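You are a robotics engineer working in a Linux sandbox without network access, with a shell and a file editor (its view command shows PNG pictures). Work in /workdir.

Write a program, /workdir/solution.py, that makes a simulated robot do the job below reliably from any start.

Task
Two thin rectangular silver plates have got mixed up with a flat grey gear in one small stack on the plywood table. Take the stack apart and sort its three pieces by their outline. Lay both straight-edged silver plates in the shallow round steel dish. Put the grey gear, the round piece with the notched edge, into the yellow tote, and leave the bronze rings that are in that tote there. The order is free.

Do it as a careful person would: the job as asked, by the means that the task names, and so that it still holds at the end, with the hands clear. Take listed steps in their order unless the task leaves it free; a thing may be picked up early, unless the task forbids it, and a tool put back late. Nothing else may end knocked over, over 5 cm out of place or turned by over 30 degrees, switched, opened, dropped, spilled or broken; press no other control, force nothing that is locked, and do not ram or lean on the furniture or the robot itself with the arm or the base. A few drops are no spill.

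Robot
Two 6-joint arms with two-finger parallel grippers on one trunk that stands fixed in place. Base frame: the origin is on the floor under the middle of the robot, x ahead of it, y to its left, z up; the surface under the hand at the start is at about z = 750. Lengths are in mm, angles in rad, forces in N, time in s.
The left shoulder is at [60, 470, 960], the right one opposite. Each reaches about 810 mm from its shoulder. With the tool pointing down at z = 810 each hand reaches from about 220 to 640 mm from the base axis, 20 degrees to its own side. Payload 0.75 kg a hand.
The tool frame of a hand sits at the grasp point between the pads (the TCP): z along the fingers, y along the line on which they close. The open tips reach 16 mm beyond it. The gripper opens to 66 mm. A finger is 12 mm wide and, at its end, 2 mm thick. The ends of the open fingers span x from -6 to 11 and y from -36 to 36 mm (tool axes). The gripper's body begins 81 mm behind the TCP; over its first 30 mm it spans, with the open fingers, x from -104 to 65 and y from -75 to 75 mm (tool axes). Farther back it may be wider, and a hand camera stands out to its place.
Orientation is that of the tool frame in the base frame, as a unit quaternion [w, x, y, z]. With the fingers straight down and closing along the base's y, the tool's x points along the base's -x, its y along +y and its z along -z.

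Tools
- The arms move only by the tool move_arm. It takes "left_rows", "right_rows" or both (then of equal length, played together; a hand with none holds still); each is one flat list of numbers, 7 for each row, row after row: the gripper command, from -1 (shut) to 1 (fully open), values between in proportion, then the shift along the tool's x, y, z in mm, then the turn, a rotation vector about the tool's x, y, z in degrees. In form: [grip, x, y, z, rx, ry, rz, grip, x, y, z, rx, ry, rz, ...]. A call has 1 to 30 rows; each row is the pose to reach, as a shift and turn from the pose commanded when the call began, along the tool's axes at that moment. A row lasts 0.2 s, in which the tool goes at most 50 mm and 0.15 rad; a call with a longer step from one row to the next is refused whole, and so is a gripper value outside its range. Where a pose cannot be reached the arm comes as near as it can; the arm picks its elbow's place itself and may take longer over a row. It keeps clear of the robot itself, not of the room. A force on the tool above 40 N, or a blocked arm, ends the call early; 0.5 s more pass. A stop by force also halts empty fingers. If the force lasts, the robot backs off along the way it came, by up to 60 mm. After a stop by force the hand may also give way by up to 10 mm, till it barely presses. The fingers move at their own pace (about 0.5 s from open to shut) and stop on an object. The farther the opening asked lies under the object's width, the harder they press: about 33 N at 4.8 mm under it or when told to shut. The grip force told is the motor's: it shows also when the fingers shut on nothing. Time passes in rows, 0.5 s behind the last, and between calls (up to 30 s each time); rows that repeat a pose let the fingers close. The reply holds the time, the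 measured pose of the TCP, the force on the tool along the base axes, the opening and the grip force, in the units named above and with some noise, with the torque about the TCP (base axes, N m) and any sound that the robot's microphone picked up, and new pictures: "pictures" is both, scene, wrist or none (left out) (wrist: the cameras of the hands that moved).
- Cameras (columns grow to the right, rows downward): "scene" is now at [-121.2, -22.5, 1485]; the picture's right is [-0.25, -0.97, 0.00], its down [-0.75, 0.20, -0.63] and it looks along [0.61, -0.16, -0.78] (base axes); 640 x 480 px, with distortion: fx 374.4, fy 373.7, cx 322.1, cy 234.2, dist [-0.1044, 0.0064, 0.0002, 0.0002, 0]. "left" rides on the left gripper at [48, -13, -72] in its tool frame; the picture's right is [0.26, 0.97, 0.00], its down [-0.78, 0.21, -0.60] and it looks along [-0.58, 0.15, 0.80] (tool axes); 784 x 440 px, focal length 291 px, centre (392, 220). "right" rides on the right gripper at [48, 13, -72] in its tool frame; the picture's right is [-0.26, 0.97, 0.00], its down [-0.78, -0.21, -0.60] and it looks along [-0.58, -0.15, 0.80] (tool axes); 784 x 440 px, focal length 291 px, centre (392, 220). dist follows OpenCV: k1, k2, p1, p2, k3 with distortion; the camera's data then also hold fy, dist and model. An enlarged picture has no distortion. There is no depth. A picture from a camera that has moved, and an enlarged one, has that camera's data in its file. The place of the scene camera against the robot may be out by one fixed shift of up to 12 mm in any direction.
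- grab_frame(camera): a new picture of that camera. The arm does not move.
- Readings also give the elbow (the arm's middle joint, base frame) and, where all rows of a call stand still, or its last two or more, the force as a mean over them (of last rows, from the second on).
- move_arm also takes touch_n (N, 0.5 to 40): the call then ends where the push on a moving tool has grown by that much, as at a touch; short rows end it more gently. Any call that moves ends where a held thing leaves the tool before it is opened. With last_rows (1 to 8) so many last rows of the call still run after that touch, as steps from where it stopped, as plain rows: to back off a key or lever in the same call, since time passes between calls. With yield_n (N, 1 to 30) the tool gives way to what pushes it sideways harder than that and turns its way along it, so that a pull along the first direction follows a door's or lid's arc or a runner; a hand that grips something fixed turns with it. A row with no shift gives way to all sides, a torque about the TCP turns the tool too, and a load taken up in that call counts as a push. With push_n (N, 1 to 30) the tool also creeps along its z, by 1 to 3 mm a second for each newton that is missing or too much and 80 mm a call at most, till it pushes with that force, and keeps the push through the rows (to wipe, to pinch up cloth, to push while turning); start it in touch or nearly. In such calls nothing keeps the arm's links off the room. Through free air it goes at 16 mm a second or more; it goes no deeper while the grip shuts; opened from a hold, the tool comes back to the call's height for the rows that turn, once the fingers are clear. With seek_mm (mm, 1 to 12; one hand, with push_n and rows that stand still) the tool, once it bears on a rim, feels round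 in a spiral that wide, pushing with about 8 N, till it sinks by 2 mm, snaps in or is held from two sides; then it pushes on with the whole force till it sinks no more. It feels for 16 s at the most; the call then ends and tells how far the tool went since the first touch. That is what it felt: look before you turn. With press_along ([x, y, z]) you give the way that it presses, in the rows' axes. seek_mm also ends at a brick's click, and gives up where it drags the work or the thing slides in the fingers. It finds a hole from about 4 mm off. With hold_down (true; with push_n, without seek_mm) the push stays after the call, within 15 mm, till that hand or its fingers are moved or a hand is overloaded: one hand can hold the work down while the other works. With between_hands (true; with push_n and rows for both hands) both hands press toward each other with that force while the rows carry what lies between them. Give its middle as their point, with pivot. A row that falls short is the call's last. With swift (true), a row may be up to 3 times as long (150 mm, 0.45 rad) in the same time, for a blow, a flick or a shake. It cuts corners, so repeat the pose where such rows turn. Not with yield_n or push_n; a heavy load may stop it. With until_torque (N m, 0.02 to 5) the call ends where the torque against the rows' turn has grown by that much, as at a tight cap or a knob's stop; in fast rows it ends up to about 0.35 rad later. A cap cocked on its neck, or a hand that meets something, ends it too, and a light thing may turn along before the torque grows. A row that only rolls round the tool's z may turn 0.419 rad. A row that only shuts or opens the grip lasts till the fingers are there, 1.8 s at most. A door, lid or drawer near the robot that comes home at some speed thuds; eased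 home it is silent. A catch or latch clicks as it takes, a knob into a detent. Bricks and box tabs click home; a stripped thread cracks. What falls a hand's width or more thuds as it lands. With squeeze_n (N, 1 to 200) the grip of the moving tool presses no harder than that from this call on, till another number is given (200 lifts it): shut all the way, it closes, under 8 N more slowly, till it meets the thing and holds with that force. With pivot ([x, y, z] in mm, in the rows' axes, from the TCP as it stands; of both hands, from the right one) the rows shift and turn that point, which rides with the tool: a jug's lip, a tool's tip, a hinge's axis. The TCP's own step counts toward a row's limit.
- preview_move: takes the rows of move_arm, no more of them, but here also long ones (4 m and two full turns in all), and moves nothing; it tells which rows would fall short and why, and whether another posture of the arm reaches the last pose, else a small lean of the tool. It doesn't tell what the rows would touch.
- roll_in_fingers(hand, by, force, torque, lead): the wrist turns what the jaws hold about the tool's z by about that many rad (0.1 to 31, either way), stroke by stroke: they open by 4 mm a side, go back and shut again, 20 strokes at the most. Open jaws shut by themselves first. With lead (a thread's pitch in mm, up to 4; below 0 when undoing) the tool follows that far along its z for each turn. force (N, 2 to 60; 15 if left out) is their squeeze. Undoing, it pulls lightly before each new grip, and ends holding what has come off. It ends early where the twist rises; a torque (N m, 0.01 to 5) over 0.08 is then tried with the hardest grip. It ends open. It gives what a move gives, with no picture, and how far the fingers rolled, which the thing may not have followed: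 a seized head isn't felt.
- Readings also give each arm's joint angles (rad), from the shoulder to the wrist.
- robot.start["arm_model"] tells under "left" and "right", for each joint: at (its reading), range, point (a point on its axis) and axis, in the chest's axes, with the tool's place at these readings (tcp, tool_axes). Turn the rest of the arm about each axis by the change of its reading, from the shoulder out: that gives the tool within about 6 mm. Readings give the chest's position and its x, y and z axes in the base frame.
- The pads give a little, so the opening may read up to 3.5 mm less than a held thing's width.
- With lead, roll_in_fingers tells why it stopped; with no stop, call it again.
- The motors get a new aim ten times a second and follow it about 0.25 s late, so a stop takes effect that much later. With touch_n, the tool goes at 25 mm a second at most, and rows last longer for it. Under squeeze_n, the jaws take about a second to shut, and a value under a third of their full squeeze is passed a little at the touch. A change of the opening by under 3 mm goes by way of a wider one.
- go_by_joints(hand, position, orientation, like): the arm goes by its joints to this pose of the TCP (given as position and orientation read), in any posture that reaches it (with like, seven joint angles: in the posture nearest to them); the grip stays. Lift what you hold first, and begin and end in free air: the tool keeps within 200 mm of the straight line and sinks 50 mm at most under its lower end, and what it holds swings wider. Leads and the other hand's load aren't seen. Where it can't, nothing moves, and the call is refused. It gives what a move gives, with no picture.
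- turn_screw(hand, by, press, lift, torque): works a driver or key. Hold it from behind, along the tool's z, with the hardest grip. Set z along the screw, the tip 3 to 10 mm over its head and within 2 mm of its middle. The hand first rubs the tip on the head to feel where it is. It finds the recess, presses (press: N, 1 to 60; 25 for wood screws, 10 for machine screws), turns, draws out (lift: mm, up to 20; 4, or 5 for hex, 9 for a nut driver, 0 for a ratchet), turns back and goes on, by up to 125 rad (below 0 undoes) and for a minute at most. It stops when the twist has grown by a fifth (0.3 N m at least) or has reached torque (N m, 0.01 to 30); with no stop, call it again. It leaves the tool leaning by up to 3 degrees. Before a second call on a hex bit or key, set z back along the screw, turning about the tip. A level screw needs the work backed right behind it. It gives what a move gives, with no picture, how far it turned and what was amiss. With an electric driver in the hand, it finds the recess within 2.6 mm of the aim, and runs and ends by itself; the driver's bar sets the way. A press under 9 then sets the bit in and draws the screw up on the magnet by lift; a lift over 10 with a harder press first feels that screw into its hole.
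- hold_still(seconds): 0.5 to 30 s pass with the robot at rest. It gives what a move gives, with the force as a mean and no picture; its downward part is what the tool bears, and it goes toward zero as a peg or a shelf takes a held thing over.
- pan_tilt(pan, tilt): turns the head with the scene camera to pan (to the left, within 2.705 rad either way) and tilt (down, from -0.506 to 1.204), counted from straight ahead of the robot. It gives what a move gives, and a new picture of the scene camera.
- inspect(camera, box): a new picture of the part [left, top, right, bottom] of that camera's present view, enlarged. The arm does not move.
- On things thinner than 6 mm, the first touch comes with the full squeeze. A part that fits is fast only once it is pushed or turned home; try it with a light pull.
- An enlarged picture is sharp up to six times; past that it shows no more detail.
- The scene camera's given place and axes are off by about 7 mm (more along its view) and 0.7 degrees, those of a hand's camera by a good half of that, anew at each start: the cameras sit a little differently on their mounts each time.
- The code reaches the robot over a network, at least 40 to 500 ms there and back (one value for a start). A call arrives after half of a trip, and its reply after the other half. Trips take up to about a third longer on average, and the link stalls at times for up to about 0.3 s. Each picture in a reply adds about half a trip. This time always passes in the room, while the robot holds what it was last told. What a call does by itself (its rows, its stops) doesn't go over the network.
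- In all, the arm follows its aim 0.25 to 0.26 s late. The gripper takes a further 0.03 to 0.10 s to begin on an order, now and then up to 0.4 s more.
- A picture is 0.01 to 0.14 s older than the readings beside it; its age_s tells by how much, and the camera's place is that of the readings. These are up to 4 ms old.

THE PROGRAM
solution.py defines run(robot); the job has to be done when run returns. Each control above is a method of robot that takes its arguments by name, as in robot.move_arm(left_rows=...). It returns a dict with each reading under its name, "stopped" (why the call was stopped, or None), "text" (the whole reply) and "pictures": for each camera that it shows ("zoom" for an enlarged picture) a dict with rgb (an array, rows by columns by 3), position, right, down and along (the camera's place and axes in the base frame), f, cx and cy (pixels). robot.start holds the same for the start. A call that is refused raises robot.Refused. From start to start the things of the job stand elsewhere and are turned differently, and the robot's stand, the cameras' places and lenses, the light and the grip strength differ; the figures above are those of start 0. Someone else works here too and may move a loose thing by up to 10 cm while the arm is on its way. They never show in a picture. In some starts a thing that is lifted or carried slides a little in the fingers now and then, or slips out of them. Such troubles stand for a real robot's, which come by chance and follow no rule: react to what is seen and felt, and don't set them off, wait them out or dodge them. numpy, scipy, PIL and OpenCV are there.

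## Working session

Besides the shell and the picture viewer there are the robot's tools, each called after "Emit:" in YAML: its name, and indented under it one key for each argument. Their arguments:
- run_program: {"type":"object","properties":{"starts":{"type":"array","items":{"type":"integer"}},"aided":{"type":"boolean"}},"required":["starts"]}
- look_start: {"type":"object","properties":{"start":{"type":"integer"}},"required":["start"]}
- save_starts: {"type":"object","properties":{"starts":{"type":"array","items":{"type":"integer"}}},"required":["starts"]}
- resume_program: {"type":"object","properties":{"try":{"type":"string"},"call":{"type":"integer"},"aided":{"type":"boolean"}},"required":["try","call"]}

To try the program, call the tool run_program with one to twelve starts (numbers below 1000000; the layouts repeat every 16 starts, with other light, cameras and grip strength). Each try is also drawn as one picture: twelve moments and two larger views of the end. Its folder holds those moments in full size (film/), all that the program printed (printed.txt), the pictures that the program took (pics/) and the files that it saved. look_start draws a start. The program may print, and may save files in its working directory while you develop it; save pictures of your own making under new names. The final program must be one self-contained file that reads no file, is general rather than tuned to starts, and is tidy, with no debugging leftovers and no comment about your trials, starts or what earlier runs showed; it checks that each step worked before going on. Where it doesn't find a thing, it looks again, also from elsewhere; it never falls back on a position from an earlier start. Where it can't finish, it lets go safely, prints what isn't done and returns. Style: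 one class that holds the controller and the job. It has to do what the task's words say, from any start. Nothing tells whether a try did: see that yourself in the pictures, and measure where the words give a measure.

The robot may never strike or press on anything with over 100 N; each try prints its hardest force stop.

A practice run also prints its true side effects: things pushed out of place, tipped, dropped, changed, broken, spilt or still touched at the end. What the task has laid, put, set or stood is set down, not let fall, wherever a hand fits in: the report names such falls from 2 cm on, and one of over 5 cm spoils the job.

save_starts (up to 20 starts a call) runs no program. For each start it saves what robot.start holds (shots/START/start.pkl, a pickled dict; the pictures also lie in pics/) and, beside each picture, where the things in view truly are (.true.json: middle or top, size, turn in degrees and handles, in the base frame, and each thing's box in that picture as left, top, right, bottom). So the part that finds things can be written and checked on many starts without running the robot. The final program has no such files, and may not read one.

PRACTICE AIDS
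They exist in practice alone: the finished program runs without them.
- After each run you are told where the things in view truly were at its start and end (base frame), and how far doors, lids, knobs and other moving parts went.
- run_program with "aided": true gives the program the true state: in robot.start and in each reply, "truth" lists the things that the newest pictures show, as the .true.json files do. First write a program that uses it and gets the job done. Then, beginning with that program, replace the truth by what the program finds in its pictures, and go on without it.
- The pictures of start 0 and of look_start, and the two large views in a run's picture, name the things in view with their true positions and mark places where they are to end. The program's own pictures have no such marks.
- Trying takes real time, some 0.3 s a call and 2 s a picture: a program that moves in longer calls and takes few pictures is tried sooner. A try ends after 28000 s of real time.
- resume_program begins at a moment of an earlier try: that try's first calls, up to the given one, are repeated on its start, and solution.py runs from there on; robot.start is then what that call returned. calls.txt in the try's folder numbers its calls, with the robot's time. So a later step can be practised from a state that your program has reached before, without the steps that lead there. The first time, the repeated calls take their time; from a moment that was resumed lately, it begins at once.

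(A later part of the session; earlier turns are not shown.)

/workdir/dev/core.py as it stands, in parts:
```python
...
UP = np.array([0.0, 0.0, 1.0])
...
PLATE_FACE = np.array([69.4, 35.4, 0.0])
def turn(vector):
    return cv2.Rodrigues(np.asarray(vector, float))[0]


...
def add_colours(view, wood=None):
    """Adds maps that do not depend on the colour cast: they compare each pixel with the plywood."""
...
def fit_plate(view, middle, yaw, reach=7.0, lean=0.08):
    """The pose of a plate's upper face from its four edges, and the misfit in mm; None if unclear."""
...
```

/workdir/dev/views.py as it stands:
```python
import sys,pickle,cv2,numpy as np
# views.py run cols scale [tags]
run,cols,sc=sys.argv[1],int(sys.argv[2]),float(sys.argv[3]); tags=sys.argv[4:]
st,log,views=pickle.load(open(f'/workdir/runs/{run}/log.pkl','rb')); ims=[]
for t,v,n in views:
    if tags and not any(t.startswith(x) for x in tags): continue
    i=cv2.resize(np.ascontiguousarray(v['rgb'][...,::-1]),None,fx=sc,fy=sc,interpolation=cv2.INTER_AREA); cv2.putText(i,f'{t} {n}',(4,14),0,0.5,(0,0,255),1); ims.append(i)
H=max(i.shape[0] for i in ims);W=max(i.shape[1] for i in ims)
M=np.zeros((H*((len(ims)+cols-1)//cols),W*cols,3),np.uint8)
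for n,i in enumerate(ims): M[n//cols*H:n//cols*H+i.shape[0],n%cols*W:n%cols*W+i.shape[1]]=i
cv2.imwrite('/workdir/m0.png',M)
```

Emit:
run_program:
  starts: [0,3,9]
  aided: true

```text
start 0: the program crashed; ended at 77 s after 57 calls; force stops 0; side effects: spur gear was let fall 4 cm into its place; picture: runs/006_start0/film.png
truly, at the start (base frame, mm): lot plate middle [290.0, -50.0, 769.0], turned 0.0 degrees; steel parts dish middle [430.0, 30.0, 771.0], turned 0.0 degrees; spur gear middle [290.0, -50.0, 761.0], turned 0.0 degrees; odd parts tote middle [498.0, -182.0, 775.0], turned -147.0 degrees; lot plate middle [290.0, -50.0, 752.0], turned 0.0 degrees; bronze bush middle [468.0, -201.0, 760.0], turned -152.0 degrees; bronze bush middle [438.0, -156.0, 760.0], turned -160.0 degrees; bronze bush middle [503.0, -245.0, 760.0], turned -162.0 degrees; bronze bush middle [490.0, -117.0, 760.0], turned -127.0 degrees; bronze bush middle [527.0, -163.0, 760.0], turned -170.0 degrees; bronze bush middle [555.0, -213.0, 760.0], turned -123.0 degrees; coil bobbin middle [550.0, 180.0, 768.0], turned 0.0 degrees
truly, at the end (base frame, mm): lot plate middle [428.0, 50.0, 766.0], turned -1.0 degrees; steel parts dish middle [430.0, 29.0, 771.0], turned 0.0 degrees; spur gear middle [291.0, -45.0, 761.0], turned -1.0 degrees; odd parts tote middle [498.0, -182.0, 775.0], turned -147.0 degrees; lot plate middle [290.0, -50.0, 752.0], turned 0.0 degrees; bronze bush middle [438.0, -156.0, 760.0], turned -160.0 degrees; bronze bush middle [490.0, -117.0, 760.0], turned -127.0 degrees; bronze bush middle [468.0, -201.0, 760.0], turned -152.0 degrees; bronze bush middle [527.0, -163.0, 760.0], turned -170.0 degrees; bronze bush middle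 [555.0, -213.0, 760.0], turned -123.0 degrees; coil bobbin middle [550.0, 180.0, 768.0], turned 0.0 degrees
0.5, 5.7]
   feel 768.6 [-8.3, 9.3, 8.6]
floor 17.212378183848045
      way [-1 -1 -1  0  1  1] e [ 2. 50. 19.  1. -7.  1.]
 go left 47.6 [430.  51. 850.] err [-0.8 -0.2  0.8] F [1.5, -2.3, -8.6] 41.9
      way [ 0 -1 -1 -1  1  1] e [ 1. 56. 12.  4. -4. -3.]
 go left 51.0 [429.7  50.5 900. ] err [ 0.6 -0.2 -1. ] F [0.0, 0.2, -9.0] 65.7
      way [ 1  1 -1  1  1 -1] e [-2.  7. 13.  0. -7. -1.]
 go right 58.0 [290. -54. 877.] err [-0.4  2.8  1. ] F [-9.0, -17.1, -2.5] 65.9
      way [-1  1  1 -1 -1  1] e [ 3.  6. -3.  3.  4. -3.]
 go right 60.0 [290. -54. 837.] err [ 0.6  0.6 -0.2] F [0.4, 3.7, 5.7] 65.9
mount (array([-3.2,  1.7, -6.4]), np.float64(0.8577808987723075))
fit (array([287.3, -47.5, 752.7]), array([-2.2, -0.5,  0.8]), 0.042, 89)
  c [288.4 -46.7 765. ] droop [-0.4 -0.9 -0. ]
      way [ 1  1 -1  1 -1  0] e [-2.  6. 13.  4. -4. -3.]
 go right 63.0 [288.4 -46.7 800. ] err [0.5 3.5 1.2] F [-9.0, -16.3, 2.0] 65.9
fit (array([288.9, -47.5, 753.1]), array([-2.3,  0.1, -0.2]), 0.069, 91)
  c [288.7 -47.6 765.4] droop [-0.3 -0.7 -0. ]
      way [-1  1  1 -1 -1 -1] e [ 1.  3.  4.  2. -5.  4.]
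 go right 66.6 [288.7 -47.6 777.4] err [ 0.7 -1.9 -0.4] F [1.1, 4.0, 4.9] 62.0
fit (array([289.4, -48.2, 753.6]), array([-2.3,  0.3,  0.5]), 0.053, 88)
  c [289.6 -48.3 765.9] droop [-1.  -0.6  0. ]
      way [-1  1  0  1 -1 -1] e [ 3.  7.  3. -4.  3.  6.]
 go right 69.0 [289.6 -48.3 758.9] err [-0.7 -1.9 -1.3] F [-4.3, -6.7, 4.3] 62.0
depth 8.337687338695673
shut 44.3 32.9
      way [ 0 -1 -1  1  1  1] e [-0. 51. 10.  3.  2. -2.]
 go right 74.0 [289.6 -48.3 790.9] err [-0.5 -2.1 -1.4] F [-1.5, -1.8, -9.7] 44.3
Traceback (most recent call last):
  File "solution.py", line 432, in run
    go(h,[c[0],c[1],830],R,speed=10)
    ~~^^^^^^^^^^^^^^^^^^^^^^^^^^^^^^
  File "solution.py", line 394, in go
    e=x.move(h,p,R,**kw); print(' go',h,x.state['time'],np.array(p),'err',e,'F',x.state[h+'_contact_force'],x.state[h+'_opening']); return e
  File "solution.py", line 309, in move
    self.send(hand, poses + poses[-1:])
    ~~~~~~~~~^^^^^^^^^^^^^^^^^^^^^^^^^^
  File "solution.py", line 285, in send
    raise Interrupted(reply["stopped"])
<run_path>.Interrupted: stopped in row 8 (right hand): the held thing left the tool; the commanded pose is now the measured one

start 3: the program crashed; ended at 82 s after 52 calls; force stops 0; side effects: none; picture: runs/006_start3/film.png
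truly, at the start (base frame, mm): lot plate middle [290.0, 50.0, 769.0], turned 0.0 degrees; steel parts dish middle [353.0, 234.0, 771.0], turned -40.0 degrees; spur gear middle [290.0, 50.0, 761.0], turned 0.0 degrees; odd parts tote middle [560.0, -20.0, 775.0], turned 144.0 degrees; lot plate middle [290.0, 50.0, 752.0], turned 0.0 degrees; coil bobbin middle [550.0, 280.0, 768.0], turned 0.0 degrees; bronze bush middle [503.0, -47.0, 760.0], turned 129.0 degrees; bronze bush middle [563.0, 45.0, 760.0], turned 131.0 degrees; bronze bush middle [531.0, 1.0, 760.0], turned 139.0 degrees; bronze bush middle [551.0, -84.0, 760.0], turned 168.0 degrees; bronze bush middle [618.0, 10.0, 760.0], turned 164.0 degrees; bronze bush middle [588.0, -40.0, 760.0], turned 121.0 degrees
truly, at the end (base frame, mm): lot plate middle [350.0, 254.0, 766.0], turned 1.0 degrees; steel parts dish middle [353.0, 234.0, 771.0], turned -40.0 degrees; spur gear middle [292.0, 44.0, 761.0], turned 0.0 degrees; odd parts tote middle [560.0, -20.0, 775.0], turned 144.0 degrees; lot plate middle [291.0, 48.0, 752.0], turned 0.0 degrees; bronze bush middle [503.0, -47.0, 760.0], turned 129.0 degrees; bronze bush middle [551.0, -84.0, 760.0], turned 168.0 degrees; bronze bush middle [618.0, 10.0, 760.0], turned 164.0 degrees; coil bobbin middle [550.0, 280.0, 768.0], turned 0.0 degrees
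1.  40.  20.  -1. -14.  -3.]
 go left 33.0 [293.6  51.  793.1] err [-0.1  0.1  1.4] F [2.2, -0.7, -8.2] 34.8
      way [-1 -1 -1  1  1 -1] e [-0. 45.  9.  1. -1. -6.]
 go left 35.9 [293.6  51.  830. ] err [0.5 0.1 0.5] F [-2.3, 2.3, -8.5] 34.8
      way [-1 -1  1 -1 -1 -1] e [ 4. 36.  3.  3. -6.  6.]
 go left 40.1 [353. 255. 830.] err [-0.9 -1.4  0.7] F [10.8, -9.3, -3.8] 34.8
      way [-1  1  1 -1 -1 -1] e [-1.  3. -2.  6.  2. -5.]
 go left 44.0 [353. 255. 795.] err [1.  0.4 0.2] F [3.5, -3.7, 5.8] 34.8
      way [ 1  1  1 -1 -1  1] e [-2.  2. -1.  6.  2. -6.]
 go left 46.8 [353. 255. 772.] err [-0.4 -0.3  0.4] F [3.9, -1.8, 5.1] 34.8
   feel 769.4 [0.1, -0.1, 6.0]
   feel 766.0 [0.3, -0.3, 5.3]
   feel 763.9 [3.3, -1.3, 7.5]
   feel 763.8 [3.4, -3.3, 16.9]
   feel 763.7 [1.7, -0.7, 25.4]
floor 17.518832233431453
      way [-1 -1 -1  1  1 -1] e [ 3. 38.  3. -3.  4.  6.]
 go left 60.4 [353. 255. 850.] err [ 1.7 -1.5  3. ] F [-3.2, 1.9, -8.8] 41.8
      way [ 0 -1 -1  1  1 -1] e [ 1. 33. 20. -5. -9.  3.]
 go left 64.5 [354.9 253.2 900. ] err [-1.3  2.5 -1.8] F [-1.9, 1.5, -9.6] 65.6
      way [ 1  1 -1 -1  1 -1] e [-3.  9. 12.  3. -5.  1.]
 go right 73.0 [292.  44. 877.] err [0.6 1.  0.3] F [-13.4, -29.4, -3.9] 65.9
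      way [ 0  1  1  1 -1  1] e [ -1.  16. -19.  -8.  13.   2.]
 go right 75.3 [292.  44. 837.] err [ 0.4  2.2 -0.2] F [3.2, 6.9, 5.7] 65.9
mount (array([ 0.8, -0.2, -1.4]), np.float64(0.4796463318748271))
fit (array([284.5,  45. , 781.2]), array([ 5.7,  6.6, 26.1]), 0.192, 71)
  c [308.4  39.  796.4] droop [-25.6  -4.5   0. ]
      way [-1  1 -1  1  1 -1] e [ 3. 16. -4. -7.  4.  4.]
 go right 79.8 [308.4  39.  831.4] err [1.  0.3 2.9] F [-21.6, -29.0, -1.3] 65.9
fit (array([310.4,  40.1, 786.5]), array([ 0.7, -6.6, -1.4]), 0.157, 57)
  c [309.3  45.6 799.3] droop [-21.4  -9.7  -1.3]
Traceback (most recent call last):
  File "solution.py", line 427, in run
    if above: go(h,c+[0,0,above],R,speed=8)
              ~~^^^^^^^^^^^^^^^^^^^^^^^^^^^
  File "solution.py", line 394, in go
    e=x.move(h,p,R,**kw); print(' go',h,x.state['time'],np.array(p),'err',e,'F',x.state[h+'_contact_force'],x.state[h+'_opening']); return e
  File "solution.py", line 302, in move
    raise Interrupted("out of reach")
<run_path>.Interrupted: out of reach

start 9: the program ran to its end; ended at 155 s after 123 calls; force stops 0; side effects: none; picture: runs/006_start9/film.png
truly, at the start (base frame, mm): lot plate middle [290.0, 100.0, 769.0], turned 0.0 degrees; steel parts dish middle [574.0, 156.0, 771.0], turned -133.0 degrees; spur gear middle [290.0, 100.0, 761.0], turned 0.0 degrees; odd parts tote middle [446.0, -87.0, 775.0], turned 78.0 degrees; lot plate middle [290.0, 100.0, 752.0], turned 0.0 degrees; bronze bush middle [384.0, -105.0, 760.0], turned 102.0 degrees; bronze bush middle [399.0, -46.0, 760.0], turned 63.0 degrees; bronze bush middle [439.0, -121.0, 760.0], turned 55.0 degrees; bronze bush middle [454.0, -52.0, 760.0], turned 72.0 degrees; coil bobbin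 middle [550.0, 330.0, 768.0], turned 0.0 degrees; bronze bush middle [497.0, -128.0, 760.0], turned 98.0 degrees; bronze bush middle [507.0, -64.0, 760.0], turned 65.0 degrees
truly, at the end (base frame, mm): lot plate middle [575.0, 187.0, 766.0], turned -1.0 degrees; steel parts dish middle [574.0, 156.0, 771.0], turned -133.0 degrees; spur gear middle [416.0, -88.0, 760.0], turned 7.0 degrees; odd parts tote middle [446.0, -87.0, 775.0], turned 78.0 degrees; lot plate middle [573.0, 138.0, 766.0], turned 2.0 degrees; bronze bush middle [399.0, -46.0, 760.0], turned 63.0 degrees; bronze bush middle [454.0, -52.0, 760.0], turned 72.0 degrees; bronze bush middle [384.0, -105.0, 760.0], turned 101.0 degrees
.]
 go right 101.9 [417.4 -79.2 900. ] err [0.1 0.6 0.9] F [-0.5, -0.5, -8.1] 66.0
      way [ 1  1 -1 -1 -1  1] e [-0.  2. 15. -2.  4.  4.]
 go left 107.8 [291.  99. 865.] err [-0.1  0.   5.1] F [-6.0, 11.6, 2.2] 65.9
      way [-1  1  1  1 -1 -1] e [ 3.  3.  2. -2.  3.  0.]
 go left 109.4 [291.  99. 825.] err [ 0.7 -0.2  1.4] F [1.2, -1.7, 6.3] 65.9
fit (array([289.7,  93.6, 752.5]), array([-2.2,  0.3, -0.5]), 0.038, 120)
  c [289.   93.2 752.9] droop [-0.5  2.1  0. ]
      way [ 1  1  1 -1 -1 -1] e [-3.  4. -1. -1.  8.  7.]
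 go left 111.8 [289.   93.2 787.9] err [1.2 0.5 0.7] F [1.5, -0.7, 6.1] 65.9
fit (array([290. ,  92.8, 753.4]), array([-2.2, -0.3,  0.5]), 0.029, 120)
  c [290.3  93.  753.7] droop [0.1 2.1 0. ]
      way [-1  1  1  1 -1 -1] e [ 3.  2.  1. -5.  4.  6.]
 go left 115.3 [290.3  93.  765.7] err [ 0.5 -0.2  0.5] F [-0.4, -0.8, 5.9] 42.8
fit (array([290.4,  92.8, 753.9]), array([-2.2,  0.2,  0.1]), 0.028, 120)
  c [290.5  92.7 754.2] droop [0.1 1.9 0. ]
      way [ 0  1 -1  1 -1 -1] e [ 3. -2. 17. -6. -3.  8.]
 go left 117.3 [290.5  92.7 751.2] err [ 0.6 -1.   1.3] F [-7.1, 9.6, 8.2] 43.2
   feel 752.4 [-8.8, 12.4, 11.7]
   feel 752.4 [-7.3, 9.9, 17.5]
depth 1.8471151481876404
shut 34.7 33.0
      way [ 1 -1 -1  0  1  1] e [ -2.  43.  15.  -2. -11.  -0.]
 go left 123.9 [290.5  92.7 779.2] err [ 0.4 -1.7  1.3] F [1.8, -2.5, -10.7] 35.0
      way [ 0 -1 -1 -1  1  1] e [-0. 44. 10. -2. -3.  2.]
 go left 126.3 [290.5  92.7 830. ] err [-0.4 -0.5  0.9] F [1.3, 0.1, -10.6] 35.0
      way [-1  1 -1  1  1 -1] e [ 4.  8. 11. -1. -1.  5.]
 go left 130.5 [574. 135. 830.] err [-1.9  0.1 -3.8] F [-26.3, 16.3, 0.0] 35.0
      way [ 0  1  1 -1 -1  0] e [ 1.  2. 11.  5. -2. -1.]
 go left 132.9 [574. 135. 795.] err [-0.4  1.1 -1. ] F [2.3, -1.7, 5.5] 35.0
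      way [ 1  1  1 -1 -1  1] e [-4.  3. 11.  4. -1. -3.]
 go left 135.1 [574. 135. 772.] err [-0.5  0.7 -1.2] F [-13.4, 9.2, 5.4] 35.0
   feel 770.4 [5.4, -2.2, 7.3]
   feel 768.7 [1.4, -0.5, 7.8]
   feel 768.1 [-20.1, 14.1, 10.1]
   feel 768.2 [-7.0, 5.8, 12.3]
floor 19.017107502249814
      way [ 0 -1 -1 -1  1  1] e [ -2.  53.  20.   1. -12.   0.]
 go left 144.3 [574. 135. 850.] err [-0.6  0.4 -6.5] F [0.9, -1.0, -8.3] 41.6
      way [ 0  1 -1  0  1  0] e [ -2.  -1.  31.   1. -15.  -1.]
 go left 147.7 [573.9 134.6 900. ] err [-0.3  0.6  0. ] F [-27.5, 16.8, -5.6] 65.7
      way [ 1  1 -1 -1 -1  1] e [-2. -2. 16.  8.  1. -1.]
 go left 154.7 [ 330  150 1100] err [-1.1 -0.2  6. ] F [-3.8, 11.9, -6.6] 65.7
```

```bash
cd /workdir; grep -h -E "mount|depth|floor|shut|feel" runs/006_start*/printed.txt; python3 dev/views.py 006_start9 3 0.8 gear scene_ down over_ mid_ low_ after
```

```text
mount (array([ 1. , -4.2, -3. ]), np.float64(0.37794374563927935))
   feel 770.8 [0.8, -1.5, 9.4]
   feel 770.8 [-0.3, 1.8, 10.1]
depth 2.5714592368433387
shut 34.7 33.2
   feel 769.3 [-0.1, 0.5, 5.7]
   feel 768.6 [-8.3, 9.3, 8.6]
floor 17.212378183848045
mount (array([-3.2,  1.7, -6.4]), np.float64(0.8577808987723075))
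depth 8.337687338695673
shut 44.3 32.9
mount (array([ 0.3,  2.4, -1.1]), np.float64(0.38733300210952293))
   feel 765.9 [-0.2, -0.4, 13.3]
   feel 766.0 [-0.5, -0.7, 15.4]
depth 2.18191257848639
shut 34.8 32.5
   feel 769.4 [0.1, -0.1, 6.0]
   feel 766.0 [0.3, -0.3, 5.3]
   feel 763.9 [3.3, -1.3, 7.5]
   feel 763.8 [3.4, -3.3, 16.9]
   feel 763.7 [1.7, -0.7, 25.4]
floor 17.518832233431453
mount (array([ 0.8, -0.2, -1.4]), np.float64(0.4796463318748271))
mount (array([ 6.7,  1.8, -6.9]), np.float64(0.5657257308666183))
   feel 768.9 [-2.1, 1.3, 12.2]
   feel 768.9 [-3.5, 3.7, 17.0]
depth 2.5635385601993903
shut 34.7 32.8
   feel 771.5 [-21.9, 13.3, 3.2]
   feel 770.6 [4.3, -2.4, 4.4]
   feel 767.9 [-9.9, 6.5, 4.6]
   feel 765.4 [7.9, -4.2, 6.7]
   feel 765.3 [5.7, -3.6, 10.2]
   feel 765.2 [2.0, -1.1, 13.2]
floor 15.706365980171995
mount (array([ 3.4,  0.2, -4. ]), np.float64(0.7175575068152525))
   feel 752.3 [-10.4, -30.1, 3.1]
depth 8.753096345023096
shut 44.1 32.8
   feel 768.6 [2.5, 3.6, 4.6]
   feel 764.6 [-2.0, -1.2, 3.2]
   feel 762.4 [-1.5, -1.0, 3.8]
   feel 762.3 [-2.3, -2.2, 7.1]
   feel 762.2 [0.8, 2.1, 8.5]
floor 18.151703524924528
   feel 752.4 [-8.8, 12.4, 11.7]
   feel 752.4 [-7.3, 9.9, 17.5]
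depth 1.8471151481876404
shut 34.7 33.0
   feel 770.4 [5.4, -2.2, 7.3]
   feel 768.7 [1.4, -0.5, 7.8]
   feel 768.1 [-20.1, 14.1, 10.1]
   feel 768.2 [-7.0, 5.8, 12.3]
floor 19.017107502249814
```

View /workdir/m0.png

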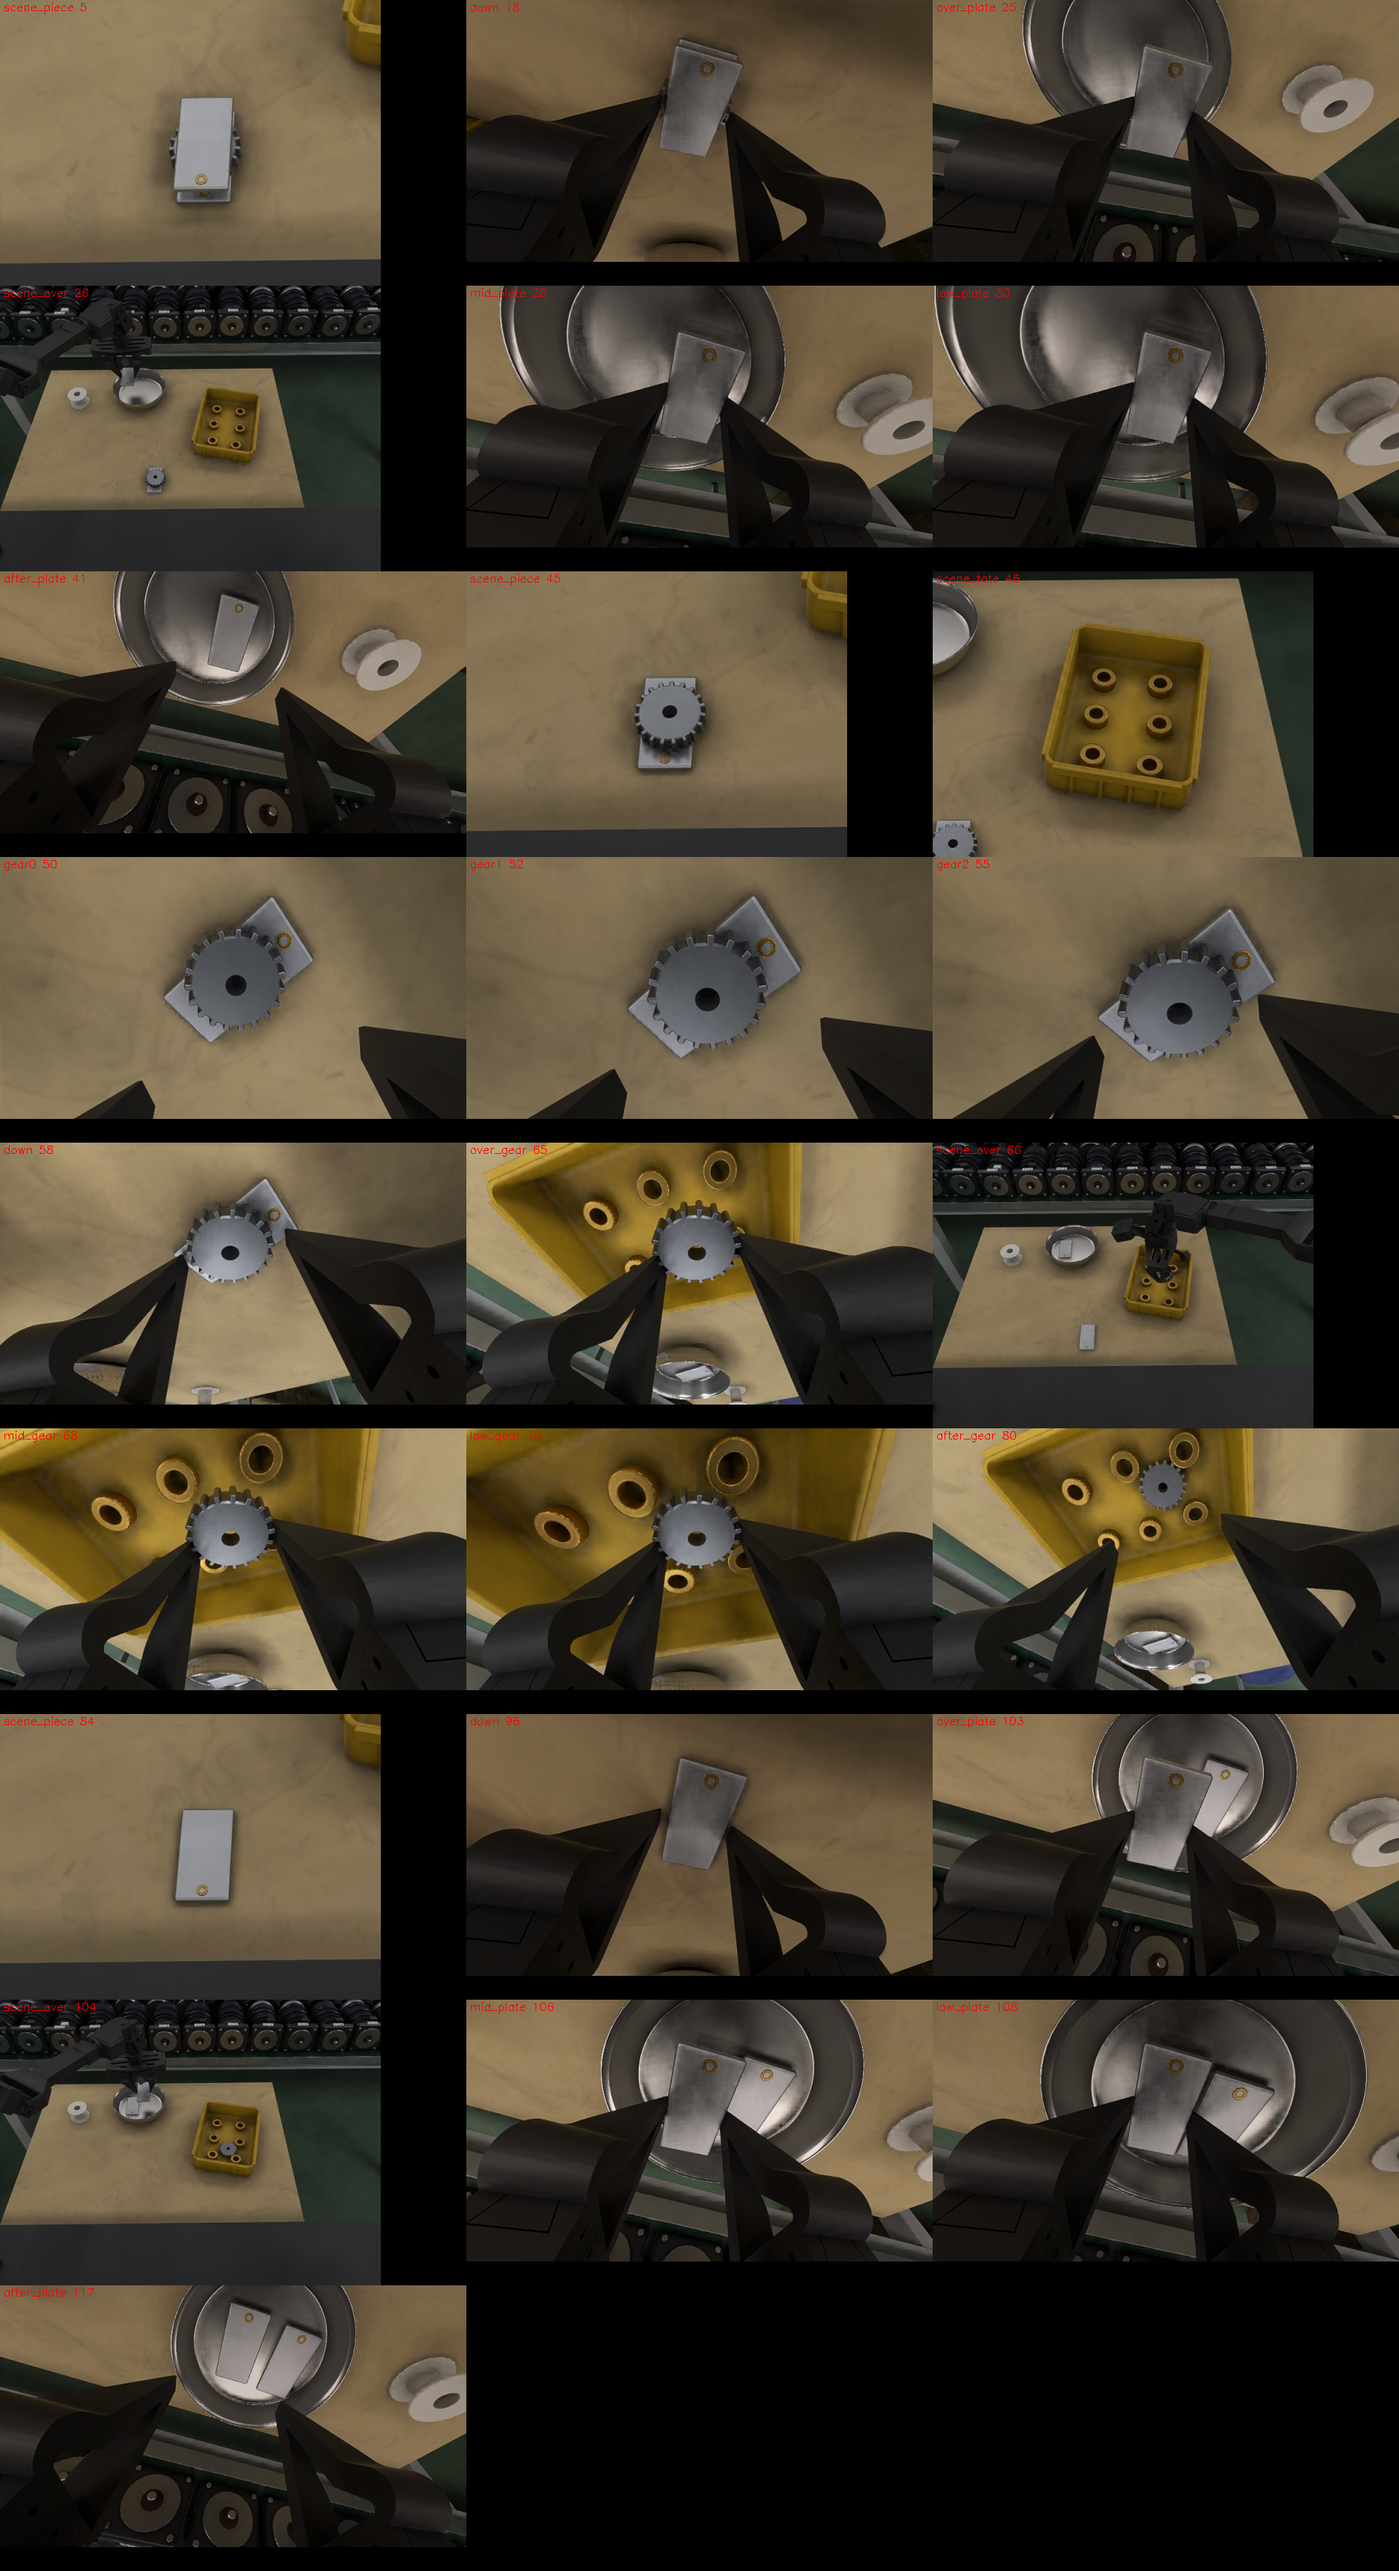

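```bash
cd /workdir; cat > dev/t4.py <<'EOF'
import sys,pickle,core; from core import *
np.set_printoptions(precision=2,suppress=True,linewidth=200)
S=[]
for run in('006_start0','006_start3','006_start9'):
    st,log,views=pickle.load(open(f'/workdir/runs/{run}/log.pkl','rb')); cur=[]
    for t,v,n in views:
        if t in('plate0','plate1','plate2'): cur.append(add_colours(v))
        if t=='down' and cur: cur.append(add_colours(v)); S.append(cur); cur=[]
for dims in((69.4,35.4),(68,34.6),(67.5,34.2),(67.5,34.5),(67.5,33.9),(67,34)):
    core.PLATE_FACE[:2]=dims; print(dims)
    for cur in S:
        c=cur[-1]['tip']+[0,0,3]; out=[]
        for v in cur:
            x,r,k=fit_plate(v,c,0,reach=7); up=turn([x[4],x[5],0])@UP
            p=v['tip']+turn(np.cross(up,UP))@(x[:3]-v['tip']); out.append('%.1f/%.3f'%(p[2]-cur[-1]['tip'][2],r))
        print('   ',out)
EOF
cd dev; python3 t4.py; python3 views.py 006_start9 2 1.0 end hand; cd ..; python3 - <<'EOF'
import pickle,cv2,numpy as np
st,log,views=pickle.load(open('/workdir/runs/006_start9/log.pkl','rb'))
a=cv2.imread('m0.png'); v=[v for t,v,n in views if t=='gear1'][0]; a[480:920,640:1280]=v['rgb'][:,70:710,::-1]; cv2.imwrite('m0.png',a)
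EOF
```

```text
(69.4, 35.4)
    ['0.3/0.051', '1.5/0.045', '2.1/0.040', '2.4/0.073']
    ['-0.2/0.051', '1.4/0.036', '2.0/0.031', '2.1/0.067']
    ['0.1/0.056', '1.1/0.036', '1.9/0.034', '2.2/0.064']
    ['0.2/0.037', '1.1/0.029', '1.6/0.028', '2.1/0.045']
(68, 34.6)
    ['3.7/0.046', '4.2/0.039', '4.4/0.033', '4.3/0.070']
    ['3.4/0.044', '4.1/0.030', '4.3/0.024', '4.0/0.062']
    ['3.8/0.050', '3.9/0.030', '4.3/0.028', '4.2/0.059']
    ['4.0/0.031', '3.9/0.024', '4.0/0.023', '4.1/0.041']
(67.5, 34.2)Traceback (most recent call last):
  File "/workdir/dev/t4.py", line 14, in <module>
    x,r,k=fit_plate(v,c,0,reach=7); up=turn([x[4],x[5],0])@UP
    ^^^^^
TypeError: cannot unpack non-iterable NoneType object
```

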